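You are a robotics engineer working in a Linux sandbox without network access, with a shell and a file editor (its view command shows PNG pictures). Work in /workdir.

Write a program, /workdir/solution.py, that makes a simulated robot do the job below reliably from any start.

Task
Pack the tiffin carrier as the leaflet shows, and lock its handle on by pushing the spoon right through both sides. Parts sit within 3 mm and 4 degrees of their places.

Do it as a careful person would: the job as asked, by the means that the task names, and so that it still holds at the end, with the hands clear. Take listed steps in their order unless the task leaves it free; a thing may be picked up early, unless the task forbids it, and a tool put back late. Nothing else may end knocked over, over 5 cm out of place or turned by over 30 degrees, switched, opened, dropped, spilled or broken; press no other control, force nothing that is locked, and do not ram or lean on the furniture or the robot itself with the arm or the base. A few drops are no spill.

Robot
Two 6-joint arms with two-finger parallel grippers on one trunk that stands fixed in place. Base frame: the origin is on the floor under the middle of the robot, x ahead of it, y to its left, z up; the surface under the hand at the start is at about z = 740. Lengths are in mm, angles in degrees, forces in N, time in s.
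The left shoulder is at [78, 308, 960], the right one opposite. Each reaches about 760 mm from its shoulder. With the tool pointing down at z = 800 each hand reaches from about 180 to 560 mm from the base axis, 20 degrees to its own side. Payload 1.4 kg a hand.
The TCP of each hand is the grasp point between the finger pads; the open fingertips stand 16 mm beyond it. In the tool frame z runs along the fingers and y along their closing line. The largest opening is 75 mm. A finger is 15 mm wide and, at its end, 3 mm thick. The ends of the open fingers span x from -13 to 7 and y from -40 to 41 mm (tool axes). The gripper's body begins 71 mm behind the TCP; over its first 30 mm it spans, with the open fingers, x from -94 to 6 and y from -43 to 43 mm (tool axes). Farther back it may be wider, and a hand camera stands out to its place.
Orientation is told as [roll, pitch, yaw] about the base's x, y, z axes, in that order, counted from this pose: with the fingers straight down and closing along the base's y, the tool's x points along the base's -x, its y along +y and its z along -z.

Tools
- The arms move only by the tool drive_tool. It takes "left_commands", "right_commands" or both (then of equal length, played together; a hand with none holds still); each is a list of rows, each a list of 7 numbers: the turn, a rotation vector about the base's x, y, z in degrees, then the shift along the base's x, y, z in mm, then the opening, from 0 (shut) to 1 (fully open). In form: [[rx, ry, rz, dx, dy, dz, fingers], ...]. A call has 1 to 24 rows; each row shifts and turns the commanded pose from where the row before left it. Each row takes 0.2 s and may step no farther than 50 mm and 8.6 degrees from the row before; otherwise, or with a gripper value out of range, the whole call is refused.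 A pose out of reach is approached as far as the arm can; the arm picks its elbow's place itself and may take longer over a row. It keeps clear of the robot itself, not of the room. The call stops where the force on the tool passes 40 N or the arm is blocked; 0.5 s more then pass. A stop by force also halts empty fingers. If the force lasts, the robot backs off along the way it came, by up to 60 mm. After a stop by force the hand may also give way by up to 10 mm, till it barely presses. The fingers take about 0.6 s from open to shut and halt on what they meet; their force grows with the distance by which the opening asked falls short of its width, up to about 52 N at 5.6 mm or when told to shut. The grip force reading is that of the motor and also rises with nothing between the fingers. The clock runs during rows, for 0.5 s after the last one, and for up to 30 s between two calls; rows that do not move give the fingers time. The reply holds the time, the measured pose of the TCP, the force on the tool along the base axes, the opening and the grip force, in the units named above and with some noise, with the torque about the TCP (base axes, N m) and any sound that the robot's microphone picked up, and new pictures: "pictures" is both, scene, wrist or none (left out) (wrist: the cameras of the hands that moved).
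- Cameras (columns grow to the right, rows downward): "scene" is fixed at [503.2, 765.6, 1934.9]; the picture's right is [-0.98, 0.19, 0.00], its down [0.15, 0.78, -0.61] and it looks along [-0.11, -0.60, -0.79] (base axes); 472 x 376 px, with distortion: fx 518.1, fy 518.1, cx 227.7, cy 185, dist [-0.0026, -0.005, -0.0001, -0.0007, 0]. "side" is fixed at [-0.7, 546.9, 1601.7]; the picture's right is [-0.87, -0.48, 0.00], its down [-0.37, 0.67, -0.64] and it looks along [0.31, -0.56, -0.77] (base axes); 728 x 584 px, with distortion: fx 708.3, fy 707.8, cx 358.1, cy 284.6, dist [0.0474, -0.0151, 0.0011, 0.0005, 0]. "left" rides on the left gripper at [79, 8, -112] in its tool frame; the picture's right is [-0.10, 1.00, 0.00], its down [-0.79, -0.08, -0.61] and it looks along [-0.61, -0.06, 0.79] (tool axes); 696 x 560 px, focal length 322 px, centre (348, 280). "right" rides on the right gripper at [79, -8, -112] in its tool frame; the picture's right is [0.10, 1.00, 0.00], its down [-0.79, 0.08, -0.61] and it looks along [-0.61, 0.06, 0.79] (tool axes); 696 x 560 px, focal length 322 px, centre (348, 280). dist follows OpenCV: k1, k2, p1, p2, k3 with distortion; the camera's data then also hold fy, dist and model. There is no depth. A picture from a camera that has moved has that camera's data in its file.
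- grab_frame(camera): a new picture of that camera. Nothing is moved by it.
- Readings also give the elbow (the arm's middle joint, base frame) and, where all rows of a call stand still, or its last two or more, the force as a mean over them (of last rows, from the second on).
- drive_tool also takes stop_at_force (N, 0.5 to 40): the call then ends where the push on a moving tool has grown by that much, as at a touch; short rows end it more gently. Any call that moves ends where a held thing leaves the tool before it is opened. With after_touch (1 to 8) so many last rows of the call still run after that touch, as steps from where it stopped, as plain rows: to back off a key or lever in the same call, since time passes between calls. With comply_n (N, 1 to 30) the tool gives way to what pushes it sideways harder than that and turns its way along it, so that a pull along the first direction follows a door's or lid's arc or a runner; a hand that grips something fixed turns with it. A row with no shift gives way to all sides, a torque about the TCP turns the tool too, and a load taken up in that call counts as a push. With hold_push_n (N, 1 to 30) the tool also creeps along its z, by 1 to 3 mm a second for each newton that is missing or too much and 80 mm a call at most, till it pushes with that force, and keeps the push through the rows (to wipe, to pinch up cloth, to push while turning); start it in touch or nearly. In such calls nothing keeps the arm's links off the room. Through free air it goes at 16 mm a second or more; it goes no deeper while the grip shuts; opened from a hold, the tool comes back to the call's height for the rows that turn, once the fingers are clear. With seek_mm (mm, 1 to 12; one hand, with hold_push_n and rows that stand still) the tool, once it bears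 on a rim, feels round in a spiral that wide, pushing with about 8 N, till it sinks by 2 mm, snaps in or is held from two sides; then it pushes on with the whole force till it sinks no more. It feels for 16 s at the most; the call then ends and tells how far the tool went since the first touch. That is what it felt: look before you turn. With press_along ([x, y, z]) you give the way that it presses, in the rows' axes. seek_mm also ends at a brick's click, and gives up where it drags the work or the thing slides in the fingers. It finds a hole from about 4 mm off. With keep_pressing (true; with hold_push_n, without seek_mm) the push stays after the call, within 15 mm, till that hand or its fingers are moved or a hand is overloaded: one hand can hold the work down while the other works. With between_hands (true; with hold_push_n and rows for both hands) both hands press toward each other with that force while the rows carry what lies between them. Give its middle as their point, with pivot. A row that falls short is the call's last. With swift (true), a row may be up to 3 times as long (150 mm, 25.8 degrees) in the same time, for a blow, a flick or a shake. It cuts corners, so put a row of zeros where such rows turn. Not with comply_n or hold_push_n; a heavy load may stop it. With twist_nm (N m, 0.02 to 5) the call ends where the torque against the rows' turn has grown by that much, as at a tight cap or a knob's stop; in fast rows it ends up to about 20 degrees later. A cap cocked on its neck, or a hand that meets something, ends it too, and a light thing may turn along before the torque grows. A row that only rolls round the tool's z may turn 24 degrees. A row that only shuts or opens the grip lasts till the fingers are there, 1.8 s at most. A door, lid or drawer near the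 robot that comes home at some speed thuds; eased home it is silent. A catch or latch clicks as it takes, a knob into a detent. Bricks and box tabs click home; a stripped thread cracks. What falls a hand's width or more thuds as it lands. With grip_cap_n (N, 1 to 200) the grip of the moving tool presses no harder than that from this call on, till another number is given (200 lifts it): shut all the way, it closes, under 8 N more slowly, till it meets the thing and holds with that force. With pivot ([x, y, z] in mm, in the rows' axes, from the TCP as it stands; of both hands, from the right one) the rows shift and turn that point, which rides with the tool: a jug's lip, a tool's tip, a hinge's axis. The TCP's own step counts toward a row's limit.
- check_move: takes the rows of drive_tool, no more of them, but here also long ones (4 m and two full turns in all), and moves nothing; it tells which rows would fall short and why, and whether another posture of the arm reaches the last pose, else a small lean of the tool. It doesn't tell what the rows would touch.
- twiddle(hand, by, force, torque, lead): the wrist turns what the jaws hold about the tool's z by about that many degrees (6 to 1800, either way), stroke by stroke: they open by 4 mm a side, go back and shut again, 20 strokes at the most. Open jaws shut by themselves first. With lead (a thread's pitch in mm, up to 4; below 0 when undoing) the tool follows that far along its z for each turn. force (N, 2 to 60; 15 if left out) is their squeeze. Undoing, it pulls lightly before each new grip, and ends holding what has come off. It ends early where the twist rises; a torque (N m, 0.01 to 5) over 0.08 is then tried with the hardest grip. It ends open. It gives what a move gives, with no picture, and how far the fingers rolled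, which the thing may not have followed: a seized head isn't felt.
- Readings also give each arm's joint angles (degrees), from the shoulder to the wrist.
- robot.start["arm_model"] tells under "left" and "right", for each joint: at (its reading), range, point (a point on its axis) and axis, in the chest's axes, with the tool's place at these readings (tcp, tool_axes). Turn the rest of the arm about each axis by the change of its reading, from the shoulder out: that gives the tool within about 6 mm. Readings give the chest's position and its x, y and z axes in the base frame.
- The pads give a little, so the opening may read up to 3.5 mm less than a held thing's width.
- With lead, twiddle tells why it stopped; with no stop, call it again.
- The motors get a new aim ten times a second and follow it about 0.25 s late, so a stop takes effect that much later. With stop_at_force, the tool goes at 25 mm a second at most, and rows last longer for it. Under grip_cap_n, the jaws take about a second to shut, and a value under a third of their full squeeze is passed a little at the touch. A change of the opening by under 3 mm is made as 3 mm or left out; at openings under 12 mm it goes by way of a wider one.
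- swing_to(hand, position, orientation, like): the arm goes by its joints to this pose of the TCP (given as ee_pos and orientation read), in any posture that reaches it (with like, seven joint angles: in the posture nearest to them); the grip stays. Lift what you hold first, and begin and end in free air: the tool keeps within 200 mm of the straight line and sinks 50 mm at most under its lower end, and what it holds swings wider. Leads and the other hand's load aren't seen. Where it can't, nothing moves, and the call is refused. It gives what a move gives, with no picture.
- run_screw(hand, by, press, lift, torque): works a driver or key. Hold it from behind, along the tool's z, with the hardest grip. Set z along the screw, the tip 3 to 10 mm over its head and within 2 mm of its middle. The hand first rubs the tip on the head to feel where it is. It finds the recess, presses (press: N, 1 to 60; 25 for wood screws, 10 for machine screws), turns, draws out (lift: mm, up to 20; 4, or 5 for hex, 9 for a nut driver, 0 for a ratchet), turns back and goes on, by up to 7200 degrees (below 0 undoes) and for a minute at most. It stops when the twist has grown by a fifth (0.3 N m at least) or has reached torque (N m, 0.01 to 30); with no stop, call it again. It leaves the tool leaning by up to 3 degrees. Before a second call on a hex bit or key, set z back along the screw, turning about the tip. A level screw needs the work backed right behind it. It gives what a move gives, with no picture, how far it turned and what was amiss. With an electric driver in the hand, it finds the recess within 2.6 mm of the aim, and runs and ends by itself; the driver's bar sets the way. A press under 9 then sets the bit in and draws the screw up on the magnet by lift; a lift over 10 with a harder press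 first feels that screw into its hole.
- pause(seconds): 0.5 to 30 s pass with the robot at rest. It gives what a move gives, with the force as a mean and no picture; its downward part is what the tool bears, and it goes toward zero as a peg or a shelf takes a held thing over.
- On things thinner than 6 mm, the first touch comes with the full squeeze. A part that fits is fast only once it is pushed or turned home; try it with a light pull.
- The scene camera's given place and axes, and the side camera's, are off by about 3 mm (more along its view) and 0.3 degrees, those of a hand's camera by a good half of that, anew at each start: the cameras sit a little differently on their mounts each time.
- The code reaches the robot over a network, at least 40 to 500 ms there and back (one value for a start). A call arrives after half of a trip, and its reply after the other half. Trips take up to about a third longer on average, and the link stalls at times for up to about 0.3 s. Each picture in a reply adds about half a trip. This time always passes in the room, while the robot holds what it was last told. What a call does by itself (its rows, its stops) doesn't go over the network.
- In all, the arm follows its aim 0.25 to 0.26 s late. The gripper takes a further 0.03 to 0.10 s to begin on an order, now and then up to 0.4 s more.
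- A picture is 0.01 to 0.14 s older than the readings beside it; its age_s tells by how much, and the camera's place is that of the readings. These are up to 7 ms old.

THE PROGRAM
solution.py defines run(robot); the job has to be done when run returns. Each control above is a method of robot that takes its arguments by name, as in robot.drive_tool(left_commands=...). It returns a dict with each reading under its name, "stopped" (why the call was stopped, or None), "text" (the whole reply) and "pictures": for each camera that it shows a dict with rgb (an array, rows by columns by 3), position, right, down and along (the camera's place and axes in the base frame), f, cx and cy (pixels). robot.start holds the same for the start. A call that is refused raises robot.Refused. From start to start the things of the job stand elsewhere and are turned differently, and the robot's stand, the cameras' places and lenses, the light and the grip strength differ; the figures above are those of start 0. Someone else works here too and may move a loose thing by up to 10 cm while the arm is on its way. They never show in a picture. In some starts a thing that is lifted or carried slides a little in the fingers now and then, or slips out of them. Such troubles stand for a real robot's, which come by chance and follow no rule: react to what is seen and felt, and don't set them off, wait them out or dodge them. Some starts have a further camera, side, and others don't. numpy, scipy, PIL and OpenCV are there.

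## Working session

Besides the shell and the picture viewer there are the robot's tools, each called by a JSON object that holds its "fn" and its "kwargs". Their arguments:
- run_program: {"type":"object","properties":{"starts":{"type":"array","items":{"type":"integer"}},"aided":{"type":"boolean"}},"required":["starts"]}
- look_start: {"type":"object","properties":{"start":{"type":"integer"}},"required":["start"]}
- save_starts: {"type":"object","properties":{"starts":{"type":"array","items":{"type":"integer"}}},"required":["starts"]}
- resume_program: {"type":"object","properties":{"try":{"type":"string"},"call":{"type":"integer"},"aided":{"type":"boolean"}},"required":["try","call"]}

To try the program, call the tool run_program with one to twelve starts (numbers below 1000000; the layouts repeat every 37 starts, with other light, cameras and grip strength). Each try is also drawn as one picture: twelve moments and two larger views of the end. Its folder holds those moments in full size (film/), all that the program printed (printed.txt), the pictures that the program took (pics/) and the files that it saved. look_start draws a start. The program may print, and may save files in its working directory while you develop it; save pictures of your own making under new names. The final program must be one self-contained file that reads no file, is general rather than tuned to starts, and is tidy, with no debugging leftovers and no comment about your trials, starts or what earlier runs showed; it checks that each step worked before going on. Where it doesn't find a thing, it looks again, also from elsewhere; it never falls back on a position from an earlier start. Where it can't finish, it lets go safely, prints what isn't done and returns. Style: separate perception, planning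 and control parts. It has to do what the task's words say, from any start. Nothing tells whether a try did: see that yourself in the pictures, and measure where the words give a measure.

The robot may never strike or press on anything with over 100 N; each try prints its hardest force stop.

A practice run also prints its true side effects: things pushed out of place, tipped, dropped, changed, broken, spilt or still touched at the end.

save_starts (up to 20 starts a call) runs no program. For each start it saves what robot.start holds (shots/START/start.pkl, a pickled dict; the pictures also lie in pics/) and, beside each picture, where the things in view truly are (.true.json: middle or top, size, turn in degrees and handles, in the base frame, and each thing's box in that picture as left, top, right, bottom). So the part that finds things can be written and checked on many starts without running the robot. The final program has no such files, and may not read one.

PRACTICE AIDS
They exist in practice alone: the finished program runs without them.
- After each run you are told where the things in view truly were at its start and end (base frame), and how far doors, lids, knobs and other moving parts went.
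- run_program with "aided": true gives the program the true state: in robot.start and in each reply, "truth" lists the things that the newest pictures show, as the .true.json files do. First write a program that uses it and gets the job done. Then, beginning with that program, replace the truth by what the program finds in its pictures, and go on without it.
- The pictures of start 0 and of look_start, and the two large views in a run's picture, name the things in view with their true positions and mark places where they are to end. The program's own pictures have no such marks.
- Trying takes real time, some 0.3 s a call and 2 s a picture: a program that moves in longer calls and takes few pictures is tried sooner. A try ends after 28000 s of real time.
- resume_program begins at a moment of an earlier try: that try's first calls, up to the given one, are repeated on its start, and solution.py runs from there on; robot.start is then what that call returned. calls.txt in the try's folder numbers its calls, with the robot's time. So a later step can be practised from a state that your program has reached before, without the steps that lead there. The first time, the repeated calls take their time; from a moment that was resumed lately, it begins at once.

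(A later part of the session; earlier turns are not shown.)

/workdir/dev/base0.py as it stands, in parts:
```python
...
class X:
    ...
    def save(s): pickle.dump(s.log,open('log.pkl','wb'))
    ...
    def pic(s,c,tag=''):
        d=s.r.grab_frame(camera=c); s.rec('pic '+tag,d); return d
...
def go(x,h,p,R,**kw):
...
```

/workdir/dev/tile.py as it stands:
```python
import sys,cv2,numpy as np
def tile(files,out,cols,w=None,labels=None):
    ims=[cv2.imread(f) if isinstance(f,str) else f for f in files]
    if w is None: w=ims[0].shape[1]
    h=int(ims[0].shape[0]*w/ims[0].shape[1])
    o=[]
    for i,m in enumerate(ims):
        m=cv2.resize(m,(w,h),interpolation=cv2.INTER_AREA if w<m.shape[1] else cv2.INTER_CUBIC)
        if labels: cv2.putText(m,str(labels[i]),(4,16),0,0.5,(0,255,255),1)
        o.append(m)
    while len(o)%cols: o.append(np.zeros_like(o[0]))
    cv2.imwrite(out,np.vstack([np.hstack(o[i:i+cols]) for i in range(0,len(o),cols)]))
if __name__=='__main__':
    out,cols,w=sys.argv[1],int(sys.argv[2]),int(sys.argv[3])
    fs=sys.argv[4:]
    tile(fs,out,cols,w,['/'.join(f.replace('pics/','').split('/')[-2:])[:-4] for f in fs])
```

```bash
cd /workdir; cat > dev/t.py <<'E'
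from cal0 import *
im=np.full((600,1800,3),255,np.uint8)
for row,st in enumerate((5,19)):
    O=pickle.load(open(f'runs/009_start{st}/out.pkl','rb'))
    for pi in (0,1):
        for mode in ('fast','slow','dither','same'):
            o=[r for r in O if r[:2]==(pi,mode)]
            e=np.array([r[5]-r[3] for r in o]);pe=np.array([r[6] for r in o])
            print(st,pi,mode.ljust(6),'mean',e.mean(0),'sd',e.std(0),'pos sd',pe.std(0))
            if mode in('fast','slow'):
              for r in o:
                for j in range(6):
                    c=np.array([300*j+150,300*row+150]);cv2.line(im,c-[140,0],c+[140,0],(200,200,200));cv2.line(im,c-[0,100],c+[0,100],(200,200,200))
                    cv2.circle(im,(c+[(r[3]-r[2])[j]*60,-(r[5]-r[3])[j]*200]).astype(int),3,(0,0,255) if mode=='fast' else (255,0,0),-1 if pi else 1)
cv2.imwrite('v/a.png',im)
E
python3 dev/t.py
```

```text
5 0 fast   mean [ 0.00 -0.08  0.15  0.16  0.04  0.05] sd [ 0.18  0.43  0.55  0.37  0.21  0.22] pos sd [ 1.93  1.37  2.46]
5 0 slow   mean [-0.01  0.08  0.03  0.23  0.07 -0.01] sd [ 0.10  0.19  0.24  0.18  0.11  0.14] pos sd [ 1.00  0.90  1.36]
5 0 dither mean [-0.12  0.11  0.09  0.12 -0.13 -0.12] sd [ 0.07  0.13  0.22  0.23  0.09  0.10] pos sd [ 0.81  0.57  1.29]
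5 0 same   mean [-0.13 -0.16  0.08  0.05  0.19 -0.03] sd [ 0.15  0.19  0.42  0.30  0.13  0.19] pos sd [ 1.26  1.11  1.16]
5 1 fast   mean [-0.03  0.06  0.21 -0.13  0.11 -0.03] sd [ 0.12  0.20  0.36  0.34  0.13  0.24] pos sd [ 1.29  0.83  1.55]
5 1 slow   mean [ 0.14  0.02  0.24 -0.30  0.17  0.05] sd [ 0.13  0.25  0.29  0.28  0.11  0.18] pos sd [ 1.22  0.70  1.65]
5 1 dither mean [ 0.16  0.05  0.21 -0.18  0.11  0.08] sd [ 0.05  0.09  0.17  0.12  0.08  0.19] pos sd [ 0.51  0.32  0.64]
5 1 same   mean [ 0.01 -0.19  0.37 -0.19  0.11  0.21] sd [ 0.19  0.19  0.24  0.23  0.08  0.26] pos sd [ 0.72  1.18  0.75]
19 0 fast   mean [ 0.02  0.03  0.38 -0.21  0.03  0.06] sd [ 0.10  0.20  0.28  0.21  0.15  0.16] pos sd [ 1.24  0.72  1.57]
19 0 slow   mean [-0.03  0.07  0.25 -0.16 -0.03  0.09] sd [ 0.07  0.12  0.29  0.25  0.12  0.12] pos sd [ 1.58  0.67  1.61]
19 0 dither mean [-0.10  0.06  0.30 -0.20 -0.13 -0.07] sd [ 0.07  0.08  0.10  0.12  0.10  0.06] pos sd [ 0.52  0.43  0.55]
19 0 same   mean [-0.05 -0.02  0.25 -0.18  0.08  0.02] sd [ 0.07  0.14  0.19  0.23  0.12  0.10] pos sd [ 0.86  0.48  0.58]
19 1 fast   mean [-0.09  0.10  0.19 -0.22  0.02  0.04] sd [ 0.10  0.18  0.22  0.13  0.14  0.19] pos sd [ 0.97  0.62  1.25]
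19 1 slow   mean [-0.03  0.13  0.22 -0.20  0.08  0.06] sd [ 0.09  0.28  0.19  0.13  0.09  0.20] pos sd [ 0.82  0.64  1.69]
19 1 dither mean [-0.04  0.16  0.26 -0.24 -0.03  0.10] sd [ 0.04  0.10  0.06  0.10  0.09  0.13] pos sd [ 0.30  0.36  0.43]
19 1 same   mean [ 0.03  0.17  0.26 -0.29  0.01  0.26] sd [ 0.08  0.12  0.20  0.15  0.11  0.15] pos sd [ 0.48  0.46  0.42]
```

View /workdir/v/a.png

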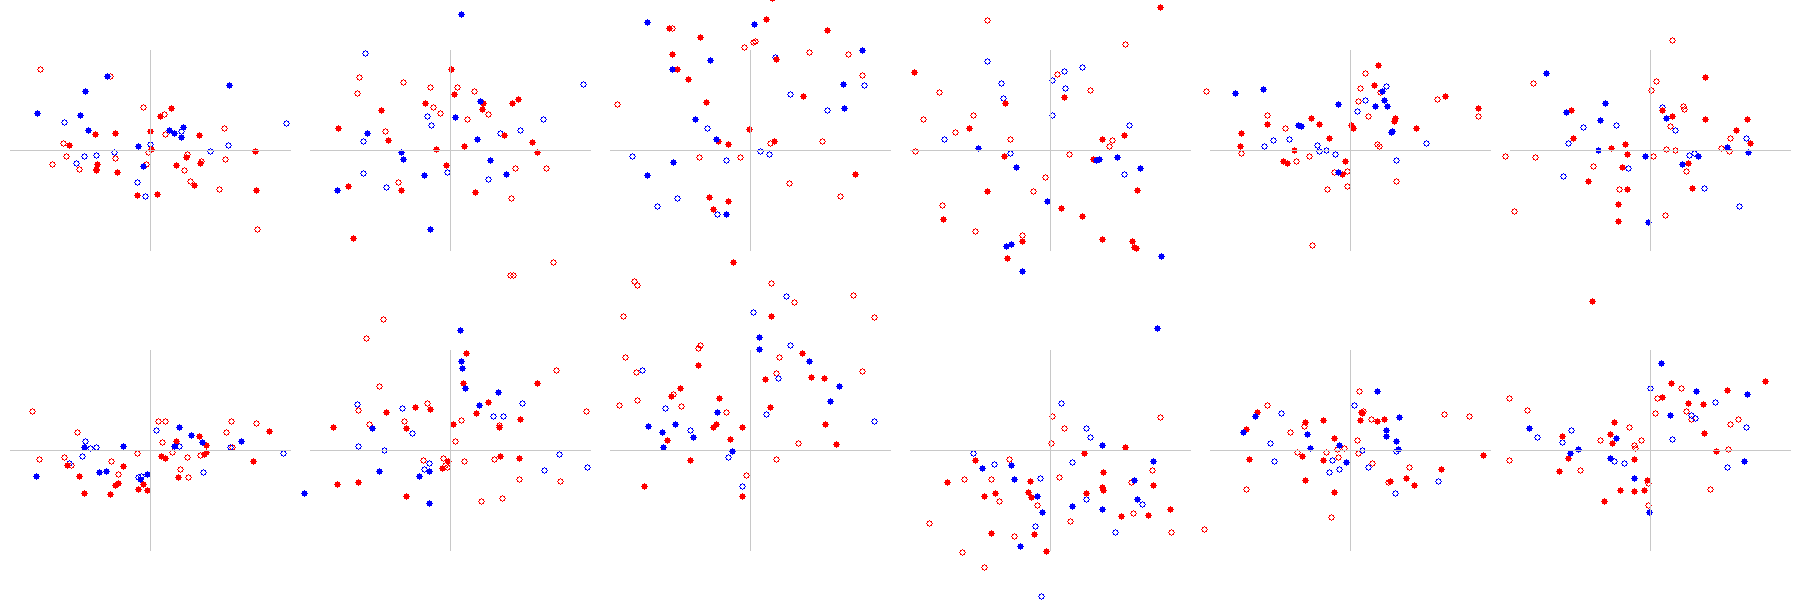

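```bash
cd /workdir; cat dev/base0.py > solution.py; cat >> solution.py <<'E'
def run(robot):
    x=X(robot)
    try:
        for h,p,az,t in [('left',[250,330,1000],0,5),('right',[250,-290,1000],0,3),('right',[400,-290,1000],-5,12),('right',[330,-130,1000],55,15),('right',[250,-300,1000],0,3),('left',[255,120,1000],-5,5),('left',[400,150,1000],0,15),('left',[340,70,1000],-60,15)]:
            r=go(x,h,p,tool(az,t),g=0,hold=1)
            if r is None: print('unreachable',h,p)
            if abs(p[1])<300: x.pic(h)
    finally: x.save()
E
mkdir -p src; cat > src/10_geometry.py <<'E'
"""Packs the tiffin carrier and locks its handle on with the spoon.

Perception fits outline models of the parts to the hand cameras' pictures; one
Kalman filter holds the places of the parts and the errors of both arms.
Planning searches for grasps and paths that are in reach and clear of the room.
Control drives the soft arms along them and checks each step by sight.

Lengths are in mm and angles in degrees. Poses are 4 x 4 matrices. A twist is
a small turn and shift [rx, ry, rz, dx, dy, dz], with the turn in radians.
"""
import itertools

import cv2
import numpy as np
from scipy.spatial import ConvexHull
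from scipy.spatial.transform import Rotation

# =============================================================================
# Geometry
# =============================================================================

DEG = np.pi / 180
UP = np.array([0.0, 0.0, 1.0])


def pose(shift=(0, 0, 0), turn=(0, 0, 0)):
    """The pose with this origin and this rotation vector."""
    result = np.eye(4)
    result[:3, :3] = cv2.Rodrigues(np.asarray(turn, float) * DEG)[0]
    result[:3, 3] = shift
    return result


def yawed(angle):
    return pose(turn=(0, 0, angle))


def shifted(place, shift):
    """The pose moved along the base axes."""
    result = place.copy()
    result[..., :3, 3] += shift
    return result


def inverse(place):
    result = np.eye(4)
    result[:3, :3] = place[:3, :3].T
    result[:3, 3] = -place[:3, 3] @ place[:3, :3]
    return result


def apply(place, points):
    return np.asarray(points, float) @ place[:3, :3].T + place[:3, 3]


def turn_of(matrix):
    return Rotation.from_matrix(matrix[:3, :3]).as_rotvec() / DEG


def yaw_of(place):
    return np.arctan2(place[1, 0], place[0, 0]) / DEG


def tilt_of(place):
    return np.arccos(np.clip(place[2, 2], -1, 1)) / DEG


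def unit(vectors):
    return vectors / (np.linalg.norm(vectors, axis=-1, keepdims=True) + 1e-12)


def twisted(twist):
    return pose(twist[3:], twist[:3] / DEG)


def adjoint(place):
    """Takes a twist in the pose's own axes to the same twist in its parent's."""
    result = np.zeros((6, 6))
    result[:3, :3] = result[3:, 3:] = place[:3, :3]
    result[3:, :3] = np.cross(place[:3, 3], place[:3, :3].T).T
    return result


def spread(tilt, yaw, level, height):
    """Standard deviations of a twist."""
    return np.array([tilt * DEG, tilt * DEG, yaw * DEG, level, level, height])


def between(start, end, step, turn_step=5.0):
    """Evenly spaced poses on the straight way from start to end, without start."""
    shift = end[:3, 3] - start[:3, 3]
    turn = turn_of(end[:3, :3] @ start[:3, :3].T)
    count = int(max(np.linalg.norm(shift) / step, np.linalg.norm(turn) / turn_step)) + 1
    shares = np.arange(1, count + 1)[:, None] / count
    result = np.tile(np.eye(4), (count, 1, 1))
    result[:, :3, :3] = Rotation.from_rotvec(shares * turn * DEG).as_matrix() @ start[:3, :3]
    result[:, :3, 3] = start[:3, 3] + shares * shift
    return result


class Hull:
    """A convex solid."""

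    def __init__(self, corners):
        self.corners = np.array(corners, float)
        self.planes = np.unique(ConvexHull(self.corners).equations.round(5), axis=0)

    def distance(self, points):
        return (points @ self.planes[:, :3].T + self.planes[:, 3]).max(axis=-1)

    def hides(self, eye, points, margin):
        """Whether the solid, grown by margin, lies between the eye and each point."""
        at_eye = self.planes[:, :3] @ eye + self.planes[:, 3] - margin
        rate = (points - eye) @ self.planes[:, :3].T + 1e-9
        share = -at_eye / rate
        enters = np.where(rate < 0, share, 0).max(axis=1)
        leaves = np.where(rate > 0, share, 1).min(axis=1)
        return np.maximum(enters, 0) < np.minimum(leaves, 1)


class Box(Hull):
    def __init__(self, xs, ys, zs):
        super().__init__(list(itertools.product(xs, ys, zs)))
        self.middle = self.corners.mean(axis=0)
        self.half = np.ptp(self.corners, axis=0) / 2

    def distance(self, points):
        out = np.abs(points - self.middle) - self.half
        return np.linalg.norm(np.maximum(out, 0), axis=-1) + np.minimum(out.max(axis=-1), 0)


class Tube:
    """A round wall about the z axis, or a full cylinder where inner is 0."""

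    def __init__(self, inner, outer, bottom, top):
        self.inner, self.outer = inner or -outer, outer
        self.bottom, self.top = bottom, top

    def distance(self, points):
        radius, z = np.hypot(points[..., 0], points[..., 1]), points[..., 2]
        across = np.maximum(self.inner - radius, radius - self.outer)
        along = np.maximum(self.bottom - z, z - self.top)
        return (np.hypot(np.maximum(across, 0), np.maximum(along, 0))
                + np.minimum(np.maximum(across, along), 0))

    def hides(self, eye, points, margin):
        ray = points - eye + 1e-9
        levels = np.array([[self.bottom - margin], [self.top + margin]])
        first, last = np.sort(np.clip((levels - eye[2]) / ray[:, 2], 0, 1), axis=0)
        nearest = np.clip(-(ray[:, :2] @ eye[:2]) / (ray[:, :2] ** 2).sum(axis=1), first, last)
        radii = [np.linalg.norm(eye[:2] + s[:, None] * ray[:, :2], axis=1)
                 for s in (first, last, nearest)]
        return ((first < last) & (radii[2] < self.outer + margin)
                & (np.maximum(radii[0], radii[1]) > self.inner - margin))


class Chain:
    """The kinematics of one arm: a swivel, three parallel joints, and a wrist of two."""

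    JOINTS = [0, 1, 3, 4, 5, 6]
    LINK_MASSES = np.array([1.4, 1.0, 0.45, 0.4, 0.7])

    def __init__(self, model, chest):
        self.points = np.array(model["point"])[self.JOINTS] + chest
        self.axes = unit(np.array(model["axis"])[self.JOINTS])
        self.limits = np.array(model["range"])[self.JOINTS]
        self.zero = np.array(model["at"])[self.JOINTS]
        self.tool = pose(np.array(model["tcp"]) + chest, turn_of(np.array(model["tool_axes"]).T))
        # Restate the model in the square posture: upper arm up, forearm ahead, tool down.
        square = np.array([0.0, 0.0, 90.0, 90.0, 90.0, 0.0])
        self.tool, self.points, self.axes = self.forward(square)
        self.zero = square
        self.wrist = np.r_[self.points[5, :2], self.points[4, 2]]

    def forward(self, joints):
        """The tool's pose, and a point on each joint's axis with its direction."""
        moved, points, axes = np.eye(4), [], []
        for point, axis, angle in zip(self.points, self.axes, joints - self.zero):
            points.append(apply(moved, point))
            axes.append(moved[:3, :3] @ axis)
            turn = pose(turn=axis * angle)
            turn[:3, 3] = point - turn[:3, :3] @ point
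            moved = moved @ turn
        return moved @ self.tool, np.array(points), np.array(axes)

    def weight_torques(self, joints, load=0.0, load_at=(0, 0, 0)):
        """The torques (N m) that the arm's weight and a load (kg) put on the joints."""
        tool, points, axes = self.forward(joints)
        middles = np.array([points[1:3].mean(axis=0), points[2:4].mean(axis=0), points[4],
                            points[5], points[5] + 40 * tool[:3, 2], apply(tool, load_at)])
        weights = -9.81e-3 * np.r_[self.LINK_MASSES, load][:, None] * UP
        return np.array([axes[j] @ np.cross(middles - points[j], weights)[max(j - 1, 0):].sum(0)
                         for j in range(6)])

    def solve(self, tools):
        """Joint angles for a stack of tool poses, and how far each is from a limit."""
        turns = tools[:, :3, :3]
        wrist = tools[:, :3, 3] + turns @ apply(inverse(self.tool), self.wrist) - self.points[0]
        swivel = np.arctan2(wrist[:, 1], wrist[:, 0])
        ahead = np.c_[np.cos(swivel), np.sin(swivel), 0 * swivel]
        aside = np.cross(UP, ahead)
        fingers = turns[:, :, 2]
        lean = np.arcsin(np.clip((fingers * aside).sum(axis=1), -1, 1))
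        pitch = np.arctan2((fingers * ahead).sum(axis=1), -fingers[:, 2])
        roll = np.arctan2((turns[:, :, 0] * aside).sum(axis=1),
                          (turns[:, :, 1] * aside).sum(axis=1))
        # In the arm's plane, a point is the complex number: height + i * reach.
        links = np.diff(np.vstack([self.points[:4], self.wrist]), axis=0)
        shoulder, upper, fore, hand = links[:, 2] + 1j * links[:, 0]
        span = (wrist[:, 2] + 1j * np.hypot(wrist[:, 0], wrist[:, 1])
                - shoulder - hand * np.exp(-1j * pitch))
        cosine = (abs(span) ** 2 - abs(upper) ** 2 - abs(fore) ** 2) / (2 * abs(upper * fore))
        bend = np.arccos(np.clip(cosine, -1, 1))
        second = np.angle(span / (abs(upper) + abs(fore) * np.exp(1j * bend)) / upper)
        third = bend - np.angle(fore / upper)
        angles = np.c_[swivel, second, third, -pitch - second - third, lean, -roll] / DEG
        joints = self.zero + angles * np.sign(self.axes.sum(axis=1))
        room = np.minimum(joints - self.limits[:, 0], self.limits[:, 1] - joints).min(axis=1)
        return joints, np.minimum(room, (abs(upper) + abs(fore) - abs(span) - 2) / 3)


E
cat > dev/t.py <<'E'
exec(open('src/10_geometry.py').read())
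import pickle
np.set_printoptions(precision=2,suppress=True,linewidth=200)
for s in (0,7):
  d=pickle.load(open(f'shots/{s}/start.pkl','rb'))
  for h in('left','right'):
    C=Chain(d['arm_model'][h],np.array([0,0,960.]))
    if s==0: print(C.points.tolist()[1:4],C.axes,C.tool,C.wrist)
    Q=np.random.uniform([-50,0,30,-20,50,-100],[50,50,120,80,130,100],(20,6))
    q,r=C.solve(np.array([C.forward(x)[0] for x in Q])); print(abs(q-Q).max(0))
E
python3 dev/t.py
```

```text
[[80.00010706859487, 299.92438753580876, 960.0], [79.97783640078755, 299.95441485931997, 1224.015243125046], [325.01295155681123, 300.03802560446815, 1284.0029531139887]] [[ 0.  0. -1.]
 [-0.  1.  0.]
 [-0.  1. -0.]
 [-0.  1. -0.]
 [ 1.  0.  0.]
 [-0.  0.  1.]] [[  -1.     -0.      0.    281.06]
 [  -0.      1.     -0.    300.03]
 [  -0.     -0.     -1.   1043.7 ]
 [   0.      0.      0.      1.  ]] [ 325.01  300.06 1210.06]
[0.01 0.01 0.02 0.01 0.01 0.01]
[[79.97248016353257, -300.00600976690737, 960.0], [80.05113480293599, -299.97162164415397, 1224.0555862520328], [325.05758709765985, -299.91646162298093, 1283.9870078214]] [[ 0.  0.  1.]
 [-0.  1.  0.]
 [-0.  1. -0.]
 [-0.  1. -0.]
 [-1. -0.  0.]
 [-0.  0. -1.]] [[  -1.      0.     -0.    280.96]
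 [   0.      1.      0.   -299.96]
 [   0.      0.     -1.   1043.67]
 [   0.      0.      0.      1.  ]] [ 325.05 -299.94 1209.96]
[0.01 0.02 0.04 0.02 0.   0.01]
[0.   0.01 0.02 0.01 0.   0.01]
[0.   0.   0.01 0.01 0.   0.  ]
```

{"fn": "run_program", "kwargs": {"starts": [3,8,11,13,17,20,24,25,31,33,34,36], "aided": true}}

```text
start 3: the program ran to its end; ended at 19 s after 14 calls; force stops 0; side effects: none; picture: runs/010_start3/film.png
truly, at the start (base frame, mm): tiffin frame middle [403.0, -142.0, 846.0], turned -95.0 degrees; rice tin middle [295.0, 146.0, 762.0], turned -6.0 degrees; spinach tin middle [247.0, -231.0, 762.0], turned -94.0 degrees; bean tin middle [490.0, 28.0, 762.0], turned -65.0 degrees; empty tin middle [486.0, -413.0, 762.0], turned 144.0 degrees; curd cup middle [236.0, -398.0, 753.0], turned -87.0 degrees; pickle cup middle [291.0, -108.0, 753.0], turned 81.0 degrees; tiffin lid middle [275.0, 4.0, 753.0], turned -88.0 degrees; tiffin handle middle [640.0, 170.0, 774.0], turned 25.0 degrees; locking spoon middle [530.0, -217.0, 760.0], turned -100.0 degrees; spoon rest middle [532.0, -205.0, 750.0], turned -100.0 degrees
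truly, at the end (base frame, mm): tiffin frame middle [403.0, -142.0, 846.0], turned -95.0 degrees; rice tin middle [295.0, 146.0, 762.0], turned -6.0 degrees; spinach tin middle [247.0, -231.0, 762.0], turned -94.0 degrees; bean tin middle [490.0, 28.0, 762.0], turned -65.0 degrees; empty tin middle [486.0, -413.0, 762.0], turned 144.0 degrees; curd cup middle [236.0, -398.0, 753.0], turned -87.0 degrees; pickle cup middle [291.0, -108.0, 753.0], turned 81.0 degrees; tiffin lid middle [275.0, 4.0, 753.0], turned -88.0 degrees; tiffin handle middle [640.0, 170.0, 774.0], turned 25.0 degrees; locking spoon middle [530.0, -217.0, 760.0], turned -100.0 degrees; spoon rest middle [532.0, -205.0, 750.0], turned -100.0 degrees; tiffin leaflet middle [680.0, -155.0, 873.0], turned -91.0 degrees

start 8: the program ran to its end; ended at 18 s after 14 calls; force stops 0; side effects: none; picture: runs/010_start8/film.png
truly, at the start (base frame, mm): tiffin frame middle [462.0, -107.0, 846.0], turned -82.0 degrees; rice tin middle [338.0, 81.0, 762.0], turned -27.0 degrees; spinach tin middle [303.0, -326.0, 762.0], turned 82.0 degrees; bean tin middle [533.0, 37.0, 762.0], turned 100.0 degrees; empty tin middle [470.0, -263.0, 762.0], turned -14.0 degrees; curd cup middle [334.0, -436.0, 753.0], turned 87.0 degrees; pickle cup middle [583.0, -456.0, 753.0], turned -33.0 degrees; tiffin lid middle [320.0, -62.0, 753.0], turned -179.0 degrees; tiffin handle middle [507.0, 167.0, 774.0], turned 43.0 degrees; locking spoon middle [584.0, -189.0, 760.0], turned -91.0 degrees; spoon rest middle [584.0, -176.0, 750.0], turned -91.0 degrees
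truly, at the end (base frame, mm): tiffin frame middle [462.0, -107.0, 846.0], turned -82.0 degrees; rice tin middle [338.0, 81.0, 762.0], turned -27.0 degrees; spinach tin middle [303.0, -326.0, 762.0], turned 82.0 degrees; bean tin middle [533.0, 37.0, 762.0], turned 100.0 degrees; empty tin middle [470.0, -263.0, 762.0], turned -14.0 degrees; curd cup middle [334.0, -436.0, 753.0], turned 87.0 degrees; pickle cup middle [583.0, -456.0, 753.0], turned -33.0 degrees; tiffin lid middle [320.0, -62.0, 753.0], turned -179.0 degrees; tiffin handle middle [507.0, 167.0, 774.0], turned 43.0 degrees; locking spoon middle [584.0, -189.0, 760.0], turned -91.0 degrees; spoon rest middle [584.0, -176.0, 750.0], turned -91.0 degrees; tiffin leaflet middle [722.0, -80.0, 873.0], turned -91.0 degrees

start 11: the program ran to its end; ended at 18 s after 14 calls; force stops 0; side effects: none; picture: runs/010_start11/film.png
truly, at the start (base frame, mm): tiffin frame middle [409.0, -141.0, 846.0], turned -109.0 degrees; rice tin middle [286.0, 134.0, 762.0], turned -98.0 degrees; spinach tin middle [240.0, -192.0, 762.0], turned 141.0 degrees; bean tin middle [458.0, 147.0, 762.0], turned 91.0 degrees; empty tin middle [390.0, -303.0, 762.0], turned -98.0 degrees; curd cup middle [245.0, -326.0, 753.0], turned 97.0 degrees; pickle cup middle [488.0, -409.0, 753.0], turned -149.0 degrees; tiffin lid middle [257.0, -22.0, 753.0], turned -94.0 degrees; tiffin handle middle [521.0, -12.0, 774.0], turned -95.0 degrees; locking spoon middle [526.0, -211.0, 760.0], turned -82.0 degrees; spoon rest middle [524.0, -199.0, 750.0], turned -82.0 degrees; tiffin leaflet middle [678.0, -131.0, 873.0], turned -92.0 degrees
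truly, at the end (base frame, mm): tiffin frame middle [409.0, -141.0, 846.0], turned -109.0 degrees; rice tin middle [286.0, 134.0, 762.0], turned -98.0 degrees; spinach tin middle [240.0, -192.0, 762.0], turned 141.0 degrees; bean tin middle [458.0, 147.0, 762.0], turned 91.0 degrees; empty tin middle [390.0, -303.0, 762.0], turned -98.0 degrees; curd cup middle [245.0, -326.0, 753.0], turned 97.0 degrees; pickle cup middle [488.0, -409.0, 753.0], turned -149.0 degrees; tiffin lid middle [257.0, -22.0, 753.0], turned -94.0 degrees; tiffin handle middle [521.0, -12.0, 774.0], turned -95.0 degrees; locking spoon middle [526.0, -211.0, 760.0], turned -82.0 degrees; spoon rest middle [524.0, -199.0, 750.0], turned -82.0 degrees; tiffin leaflet middle [678.0, -131.0, 873.0], turned -92.0 degrees

start 13: the program ran to its end; ended at 18 s after 14 calls; force stops 0; side effects: none; picture: runs/010_start13/film.png
truly, at the start (base frame, mm): tiffin frame middle [411.0, -29.0, 846.0], turned 164.0 degrees; rice tin middle [252.0, 247.0, 762.0], turned -9.0 degrees; spinach tin middle [444.0, -325.0, 762.0], turned -152.0 degrees; bean tin middle [401.0, 180.0, 762.0], turned -100.0 degrees; empty tin middle [384.0, -179.0, 762.0], turned -91.0 degrees; curd cup middle [232.0, -37.0, 753.0], turned -32.0 degrees; pickle cup middle [311.0, -279.0, 753.0], turned -144.0 degrees; tiffin lid middle [242.0, 110.0, 753.0], turned -97.0 degrees; tiffin handle middle [576.0, 234.0, 774.0], turned 22.0 degrees; locking spoon middle [523.0, -113.0, 760.0], turned -86.0 degrees; spoon rest middle [522.0, -100.0, 750.0], turned -86.0 degrees; tiffin leaflet middle [667.0, -64.0, 873.0], turned -92.0 degrees
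truly, at the end (base frame, mm): tiffin frame middle [411.0, -29.0, 846.0], turned 164.0 degrees; rice tin middle [252.0, 247.0, 762.0], turned -9.0 degrees; spinach tin middle [444.0, -325.0, 762.0], turned -152.0 degrees; bean tin middle [401.0, 180.0, 762.0], turned -100.0 degrees; empty tin middle [384.0, -179.0, 762.0], turned -91.0 degrees; curd cup middle [232.0, -37.0, 753.0], turned -32.0 degrees; pickle cup middle [311.0, -279.0, 753.0], turned -144.0 degrees; tiffin lid middle [242.0, 110.0, 753.0], turned -97.0 degrees; tiffin handle middle [576.0, 234.0, 774.0], turned 22.0 degrees; locking spoon middle [523.0, -113.0, 760.0], turned -86.0 degrees; spoon rest middle [522.0, -100.0, 750.0], turned -86.0 degrees; tiffin leaflet middle [667.0, -64.0, 873.0], turned -92.0 degrees

start 17: the program ran to its end; ended at 19 s after 14 calls; force stops 0; side effects: none; picture: runs/010_start17/film.png
truly, at the start (base frame, mm): tiffin frame middle [398.0, -142.0, 846.0], turned 99.0 degrees; rice tin middle [242.0, 148.0, 762.0], turned -91.0 degrees; spinach tin middle [238.0, -213.0, 762.0], turned 154.0 degrees; bean tin middle [485.0, 54.0, 762.0], turned -7.0 degrees; empty tin middle [409.0, -286.0, 762.0], turned -96.0 degrees; curd cup middle [530.0, -421.0, 753.0], turned 15.0 degrees; pickle cup middle [335.0, -465.0, 753.0], turned 49.0 degrees; tiffin lid middle [249.0, -65.0, 753.0], turned -92.0 degrees; tiffin handle middle [365.0, 75.0, 774.0], turned -106.0 degrees; locking spoon middle [510.0, -230.0, 760.0], turned -90.0 degrees; spoon rest middle [510.0, -218.0, 750.0], turned -90.0 degrees; tiffin leaflet middle [672.0, -82.0, 873.0], turned -90.0 degrees
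truly, at the end (base frame, mm): tiffin frame middle [398.0, -142.0, 846.0], turned 99.0 degrees; rice tin middle [242.0, 148.0, 762.0], turned -91.0 degrees; spinach tin middle [238.0, -213.0, 762.0], turned 154.0 degrees; bean tin middle [485.0, 54.0, 762.0], turned -7.0 degrees; empty tin middle [409.0, -286.0, 762.0], turned -96.0 degrees; curd cup middle [530.0, -421.0, 753.0], turned 15.0 degrees; pickle cup middle [335.0, -465.0, 753.0], turned 49.0 degrees; tiffin lid middle [249.0, -65.0, 753.0], turned -92.0 degrees; tiffin handle middle [365.0, 75.0, 774.0], turned -106.0 degrees; locking spoon middle [510.0, -230.0, 760.0], turned -90.0 degrees; spoon rest middle [510.0, -218.0, 750.0], turned -90.0 degrees; tiffin leaflet middle [672.0, -82.0, 873.0], turned -90.0 degrees

start 20: the program ran to its end; ended at 25 s after 14 calls; force stops 0; side effects: none; picture: runs/010_start20/film.png
truly, at the start (base frame, mm): tiffin frame middle [415.0, -154.0, 846.0], turned -96.0 degrees; rice tin middle [438.0, 28.0, 762.0], turned -92.0 degrees; spinach tin middle [274.0, -187.0, 762.0], turned -96.0 degrees; bean tin middle [256.0, 117.0, 762.0], turned 90.0 degrees; empty tin middle [229.0, -354.0, 762.0], turned 106.0 degrees; curd cup middle [462.0, -436.0, 753.0], turned -172.0 degrees; pickle cup middle [344.0, -348.0, 753.0], turned 121.0 degrees; tiffin lid middle [259.0, -28.0, 753.0], turned -95.0 degrees; tiffin handle middle [427.0, 144.0, 774.0], turned -8.0 degrees; locking spoon middle [516.0, -289.0, 760.0], turned -93.0 degrees; spoon rest middle [517.0, -276.0, 750.0], turned -93.0 degrees; tiffin leaflet middle [668.0, -170.0, 873.0], turned -88.0 degrees
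truly, at the end (base frame, mm): tiffin frame middle [415.0, -154.0, 846.0], turned -96.0 degrees; rice tin middle [438.0, 28.0, 762.0], turned -92.0 degrees; spinach tin middle [274.0, -187.0, 762.0], turned -96.0 degrees; bean tin middle [256.0, 117.0, 762.0], turned 90.0 degrees; empty tin middle [229.0, -354.0, 762.0], turned 106.0 degrees; curd cup middle [462.0, -436.0, 753.0], turned -172.0 degrees; pickle cup middle [344.0, -348.0, 753.0], turned 121.0 degrees; tiffin lid middle [259.0, -28.0, 753.0], turned -95.0 degrees; tiffin handle middle [427.0, 144.0, 774.0], turned -8.0 degrees; locking spoon middle [516.0, -289.0, 760.0], turned -93.0 degrees; spoon rest middle [517.0, -276.0, 750.0], turned -93.0 degrees; tiffin leaflet middle [668.0, -170.0, 873.0], turned -88.0 degrees

start 24: the program ran to its end; ended at 19 s after 14 calls; force stops 0; side effects: none; picture: runs/010_start24/film.png
truly, at the start (base frame, mm): tiffin frame middle [510.0, -62.0, 846.0], turned -80.0 degrees; rice tin middle [366.0, 211.0, 762.0], turned -147.0 degrees; spinach tin middle [391.0, -280.0, 762.0], turned 110.0 degrees; bean tin middle [534.0, 84.0, 762.0], turned -84.0 degrees; empty tin middle [573.0, -373.0, 762.0], turned 21.0 degrees; curd cup middle [518.0, -248.0, 753.0], turned 38.0 degrees; pickle cup middle [403.0, -401.0, 753.0], turned -88.0 degrees; tiffin lid middle [340.0, -23.0, 753.0], turned -90.0 degrees; tiffin handle middle [522.0, 225.0, 774.0], turned 41.0 degrees; locking spoon middle [615.0, -181.0, 760.0], turned -87.0 degrees; spoon rest middle [614.0, -169.0, 750.0], turned -87.0 degrees
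truly, at the end (base frame, mm): tiffin frame middle [510.0, -62.0, 846.0], turned -80.0 degrees; rice tin middle [366.0, 211.0, 762.0], turned -147.0 degrees; spinach tin middle [391.0, -280.0, 762.0], turned 110.0 degrees; bean tin middle [534.0, 84.0, 762.0], turned -84.0 degrees; empty tin middle [573.0, -373.0, 762.0], turned 21.0 degrees; curd cup middle [518.0, -248.0, 753.0], turned 38.0 degrees; pickle cup middle [403.0, -401.0, 753.0], turned -88.0 degrees; tiffin lid middle [340.0, -23.0, 753.0], turned -90.0 degrees; tiffin handle middle [522.0, 225.0, 774.0], turned 41.0 degrees; locking spoon middle [615.0, -181.0, 760.0], turned -87.0 degrees; spoon rest middle [614.0, -169.0, 750.0], turned -87.0 degrees

start 25: the program ran to its end; ended at 20 s after 14 calls; force stops 0; side effects: none; picture: runs/010_start25/film.png
truly, at the start (base frame, mm): tiffin frame middle [455.0, -141.0, 846.0], turned -94.0 degrees; rice tin middle [308.0, 18.0, 762.0], turned -85.0 degrees; spinach tin middle [300.0, -190.0, 762.0], turned 94.0 degrees; bean tin middle [502.0, 4.0, 762.0], turned -78.0 degrees; empty tin middle [453.0, -303.0, 762.0], turned -83.0 degrees; curd cup middle [565.0, -387.0, 753.0], turned 62.0 degrees; pickle cup middle [341.0, -329.0, 753.0], turned -84.0 degrees; tiffin lid middle [476.0, 157.0, 753.0], turned -153.0 degrees; tiffin handle middle [662.0, 177.0, 774.0], turned 162.0 degrees; locking spoon middle [559.0, -189.0, 760.0], turned -84.0 degrees; spoon rest middle [558.0, -176.0, 750.0], turned -84.0 degrees; tiffin leaflet middle [708.0, -116.0, 873.0], turned -89.0 degrees
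truly, at the end (base frame, mm): tiffin frame middle [455.0, -141.0, 846.0], turned -94.0 degrees; rice tin middle [308.0, 18.0, 762.0], turned -85.0 degrees; spinach tin middle [300.0, -190.0, 762.0], turned 94.0 degrees; bean tin middle [502.0, 4.0, 762.0], turned -78.0 degrees; empty tin middle [453.0, -303.0, 762.0], turned -83.0 degrees; curd cup middle [565.0, -387.0, 753.0], turned 62.0 degrees; pickle cup middle [341.0, -329.0, 753.0], turned -84.0 degrees; tiffin lid middle [476.0, 157.0, 753.0], turned -153.0 degrees; tiffin handle middle [662.0, 177.0, 774.0], turned 162.0 degrees; locking spoon middle [559.0, -189.0, 760.0], turned -84.0 degrees; spoon rest middle [558.0, -176.0, 750.0], turned -84.0 degrees; tiffin leaflet middle [708.0, -116.0, 873.0], turned -89.0 degrees

start 31: the program ran to its end; ended at 16 s after 14 calls; force stops 0; side effects: none; picture: runs/010_start31/film.png
truly, at the start (base frame, mm): tiffin frame middle [460.0, -123.0, 846.0], turned -73.0 degrees; rice tin middle [292.0, 62.0, 762.0], turned -78.0 degrees; spinach tin middle [317.0, -285.0, 762.0], turned -107.0 degrees; bean tin middle [455.0, 40.0, 762.0], turned 102.0 degrees; empty tin middle [474.0, -331.0, 762.0], turned -93.0 degrees; curd cup middle [326.0, -447.0, 753.0], turned 30.0 degrees; pickle cup middle [466.0, -474.0, 753.0], turned 162.0 degrees; tiffin lid middle [312.0, -130.0, 753.0], turned -88.0 degrees; tiffin handle middle [718.0, 96.0, 774.0], turned 134.0 degrees; locking spoon middle [572.0, -249.0, 760.0], turned -87.0 degrees; spoon rest middle [571.0, -237.0, 750.0], turned -87.0 degrees
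truly, at the end (base frame, mm): tiffin frame middle [460.0, -123.0, 846.0], turned -73.0 degrees; rice tin middle [292.0, 62.0, 762.0], turned -78.0 degrees; spinach tin middle [317.0, -285.0, 762.0], turned -107.0 degrees; bean tin middle [455.0, 40.0, 762.0], turned 102.0 degrees; empty tin middle [474.0, -331.0, 762.0], turned -93.0 degrees; curd cup middle [326.0, -447.0, 753.0], turned 30.0 degrees; pickle cup middle [466.0, -474.0, 753.0], turned 162.0 degrees; tiffin lid middle [312.0, -130.0, 753.0], turned -88.0 degrees; tiffin handle middle [718.0, 96.0, 774.0], turned 134.0 degrees; locking spoon middle [572.0, -249.0, 760.0], turned -87.0 degrees; spoon rest middle [571.0, -237.0, 750.0], turned -87.0 degrees

start 33: the program ran to its end; ended at 16 s after 14 calls; force stops 0; side effects: none; picture: runs/010_start33/film.png
truly, at the start (base frame, mm): tiffin frame middle [476.0, -126.0, 846.0], turned -93.0 degrees; rice tin middle [358.0, 109.0, 762.0], turned -77.0 degrees; spinach tin middle [312.0, -326.0, 762.0], turned 101.0 degrees; bean tin middle [683.0, 86.0, 762.0], turned 119.0 degrees; empty tin middle [466.0, -367.0, 762.0], turned 115.0 degrees; curd cup middle [358.0, -165.0, 753.0], turned -46.0 degrees; pickle cup middle [338.0, -474.0, 753.0], turned 68.0 degrees; tiffin lid middle [322.0, -39.0, 753.0], turned 167.0 degrees; tiffin handle middle [534.0, 128.0, 774.0], turned -106.0 degrees; locking spoon middle [575.0, -224.0, 760.0], turned -91.0 degrees; spoon rest middle [575.0, -212.0, 750.0], turned -91.0 degrees
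truly, at the end (base frame, mm): tiffin frame middle [476.0, -126.0, 846.0], turned -93.0 degrees; rice tin middle [358.0, 109.0, 762.0], turned -77.0 degrees; spinach tin middle [312.0, -326.0, 762.0], turned 101.0 degrees; bean tin middle [683.0, 86.0, 762.0], turned 119.0 degrees; empty tin middle [466.0, -367.0, 762.0], turned 115.0 degrees; curd cup middle [358.0, -165.0, 753.0], turned -46.0 degrees; pickle cup middle [338.0, -474.0, 753.0], turned 68.0 degrees; tiffin lid middle [322.0, -39.0, 753.0], turned 167.0 degrees; tiffin handle middle [534.0, 128.0, 774.0], turned -106.0 degrees; locking spoon middle [575.0, -224.0, 760.0], turned -91.0 degrees; spoon rest middle [575.0, -212.0, 750.0], turned -91.0 degrees

start 34: the program ran to its end; ended at 21 s after 14 calls; force stops 0; side effects: none; picture: runs/010_start34/film.png
truly, at the start (base frame, mm): tiffin frame middle [394.0, -3.0, 846.0], turned 162.0 degrees; rice tin middle [280.0, 223.0, 762.0], turned -115.0 degrees; spinach tin middle [316.0, -175.0, 762.0], turned -58.0 degrees; bean tin middle [489.0, 158.0, 762.0], turned -93.0 degrees; empty tin middle [490.0, -302.0, 762.0], turned -9.0 degrees; curd cup middle [194.0, -266.0, 753.0], turned 12.0 degrees; pickle cup middle [382.0, -294.0, 753.0], turned -6.0 degrees; tiffin lid middle [243.0, 21.0, 753.0], turned 10.0 degrees; tiffin handle middle [433.0, 286.0, 774.0], turned -1.0 degrees; locking spoon middle [522.0, -131.0, 760.0], turned -89.0 degrees; spoon rest middle [522.0, -119.0, 750.0], turned -89.0 degrees; tiffin leaflet middle [664.0, -22.0, 873.0], turned -90.0 degrees
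truly, at the end (base frame, mm): tiffin frame middle [394.0, -3.0, 846.0], turned 162.0 degrees; rice tin middle [280.0, 223.0, 762.0], turned -115.0 degrees; spinach tin middle [316.0, -175.0, 762.0], turned -58.0 degrees; bean tin middle [489.0, 158.0, 762.0], turned -93.0 degrees; empty tin middle [490.0, -302.0, 762.0], turned -9.0 degrees; curd cup middle [194.0, -266.0, 753.0], turned 12.0 degrees; pickle cup middle [382.0, -294.0, 753.0], turned -6.0 degrees; tiffin lid middle [243.0, 21.0, 753.0], turned 10.0 degrees; tiffin handle middle [433.0, 286.0, 774.0], turned -1.0 degrees; locking spoon middle [522.0, -131.0, 760.0], turned -89.0 degrees; spoon rest middle [522.0, -119.0, 750.0], turned -89.0 degrees; tiffin leaflet middle [664.0, -22.0, 873.0], turned -90.0 degrees

start 36: the program ran to its end; ended at 18 s after 14 calls; force stops 0; side effects: none; picture: runs/010_start36/film.png
truly, at the start (base frame, mm): tiffin frame middle [453.0, -67.0, 846.0], turned 6.0 degrees; rice tin middle [389.0, 252.0, 762.0], turned 56.0 degrees; spinach tin middle [296.0, -69.0, 762.0], turned 125.0 degrees; bean tin middle [494.0, 95.0, 762.0], turned 2.0 degrees; empty tin middle [402.0, -250.0, 762.0], turned -68.0 degrees; curd cup middle [271.0, -224.0, 753.0], turned -133.0 degrees; pickle cup middle [280.0, -308.0, 753.0], turned 54.0 degrees; tiffin lid middle [293.0, 100.0, 753.0], turned -85.0 degrees; tiffin handle middle [662.0, 221.0, 774.0], turned -156.0 degrees; locking spoon middle [552.0, -176.0, 760.0], turned -92.0 degrees; spoon rest middle [553.0, -164.0, 750.0], turned -92.0 degrees; tiffin leaflet middle [711.0, -100.0, 873.0], turned -90.0 degrees
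truly, at the end (base frame, mm): tiffin frame middle [453.0, -67.0, 846.0], turned 6.0 degrees; rice tin middle [389.0, 252.0, 762.0], turned 56.0 degrees; spinach tin middle [296.0, -69.0, 762.0], turned 125.0 degrees; bean tin middle [494.0, 95.0, 762.0], turned 2.0 degrees; empty tin middle [402.0, -250.0, 762.0], turned -68.0 degrees; curd cup middle [271.0, -224.0, 753.0], turned -133.0 degrees; pickle cup middle [280.0, -308.0, 753.0], turned 54.0 degrees; tiffin lid middle [293.0, 100.0, 753.0], turned -85.0 degrees; tiffin handle middle [662.0, 221.0, 774.0], turned -156.0 degrees; locking spoon middle [552.0, -176.0, 760.0], turned -92.0 degrees; spoon rest middle [553.0, -164.0, 750.0], turned -92.0 degrees; tiffin leaflet middle [711.0, -100.0, 873.0], turned -90.0 degrees
```

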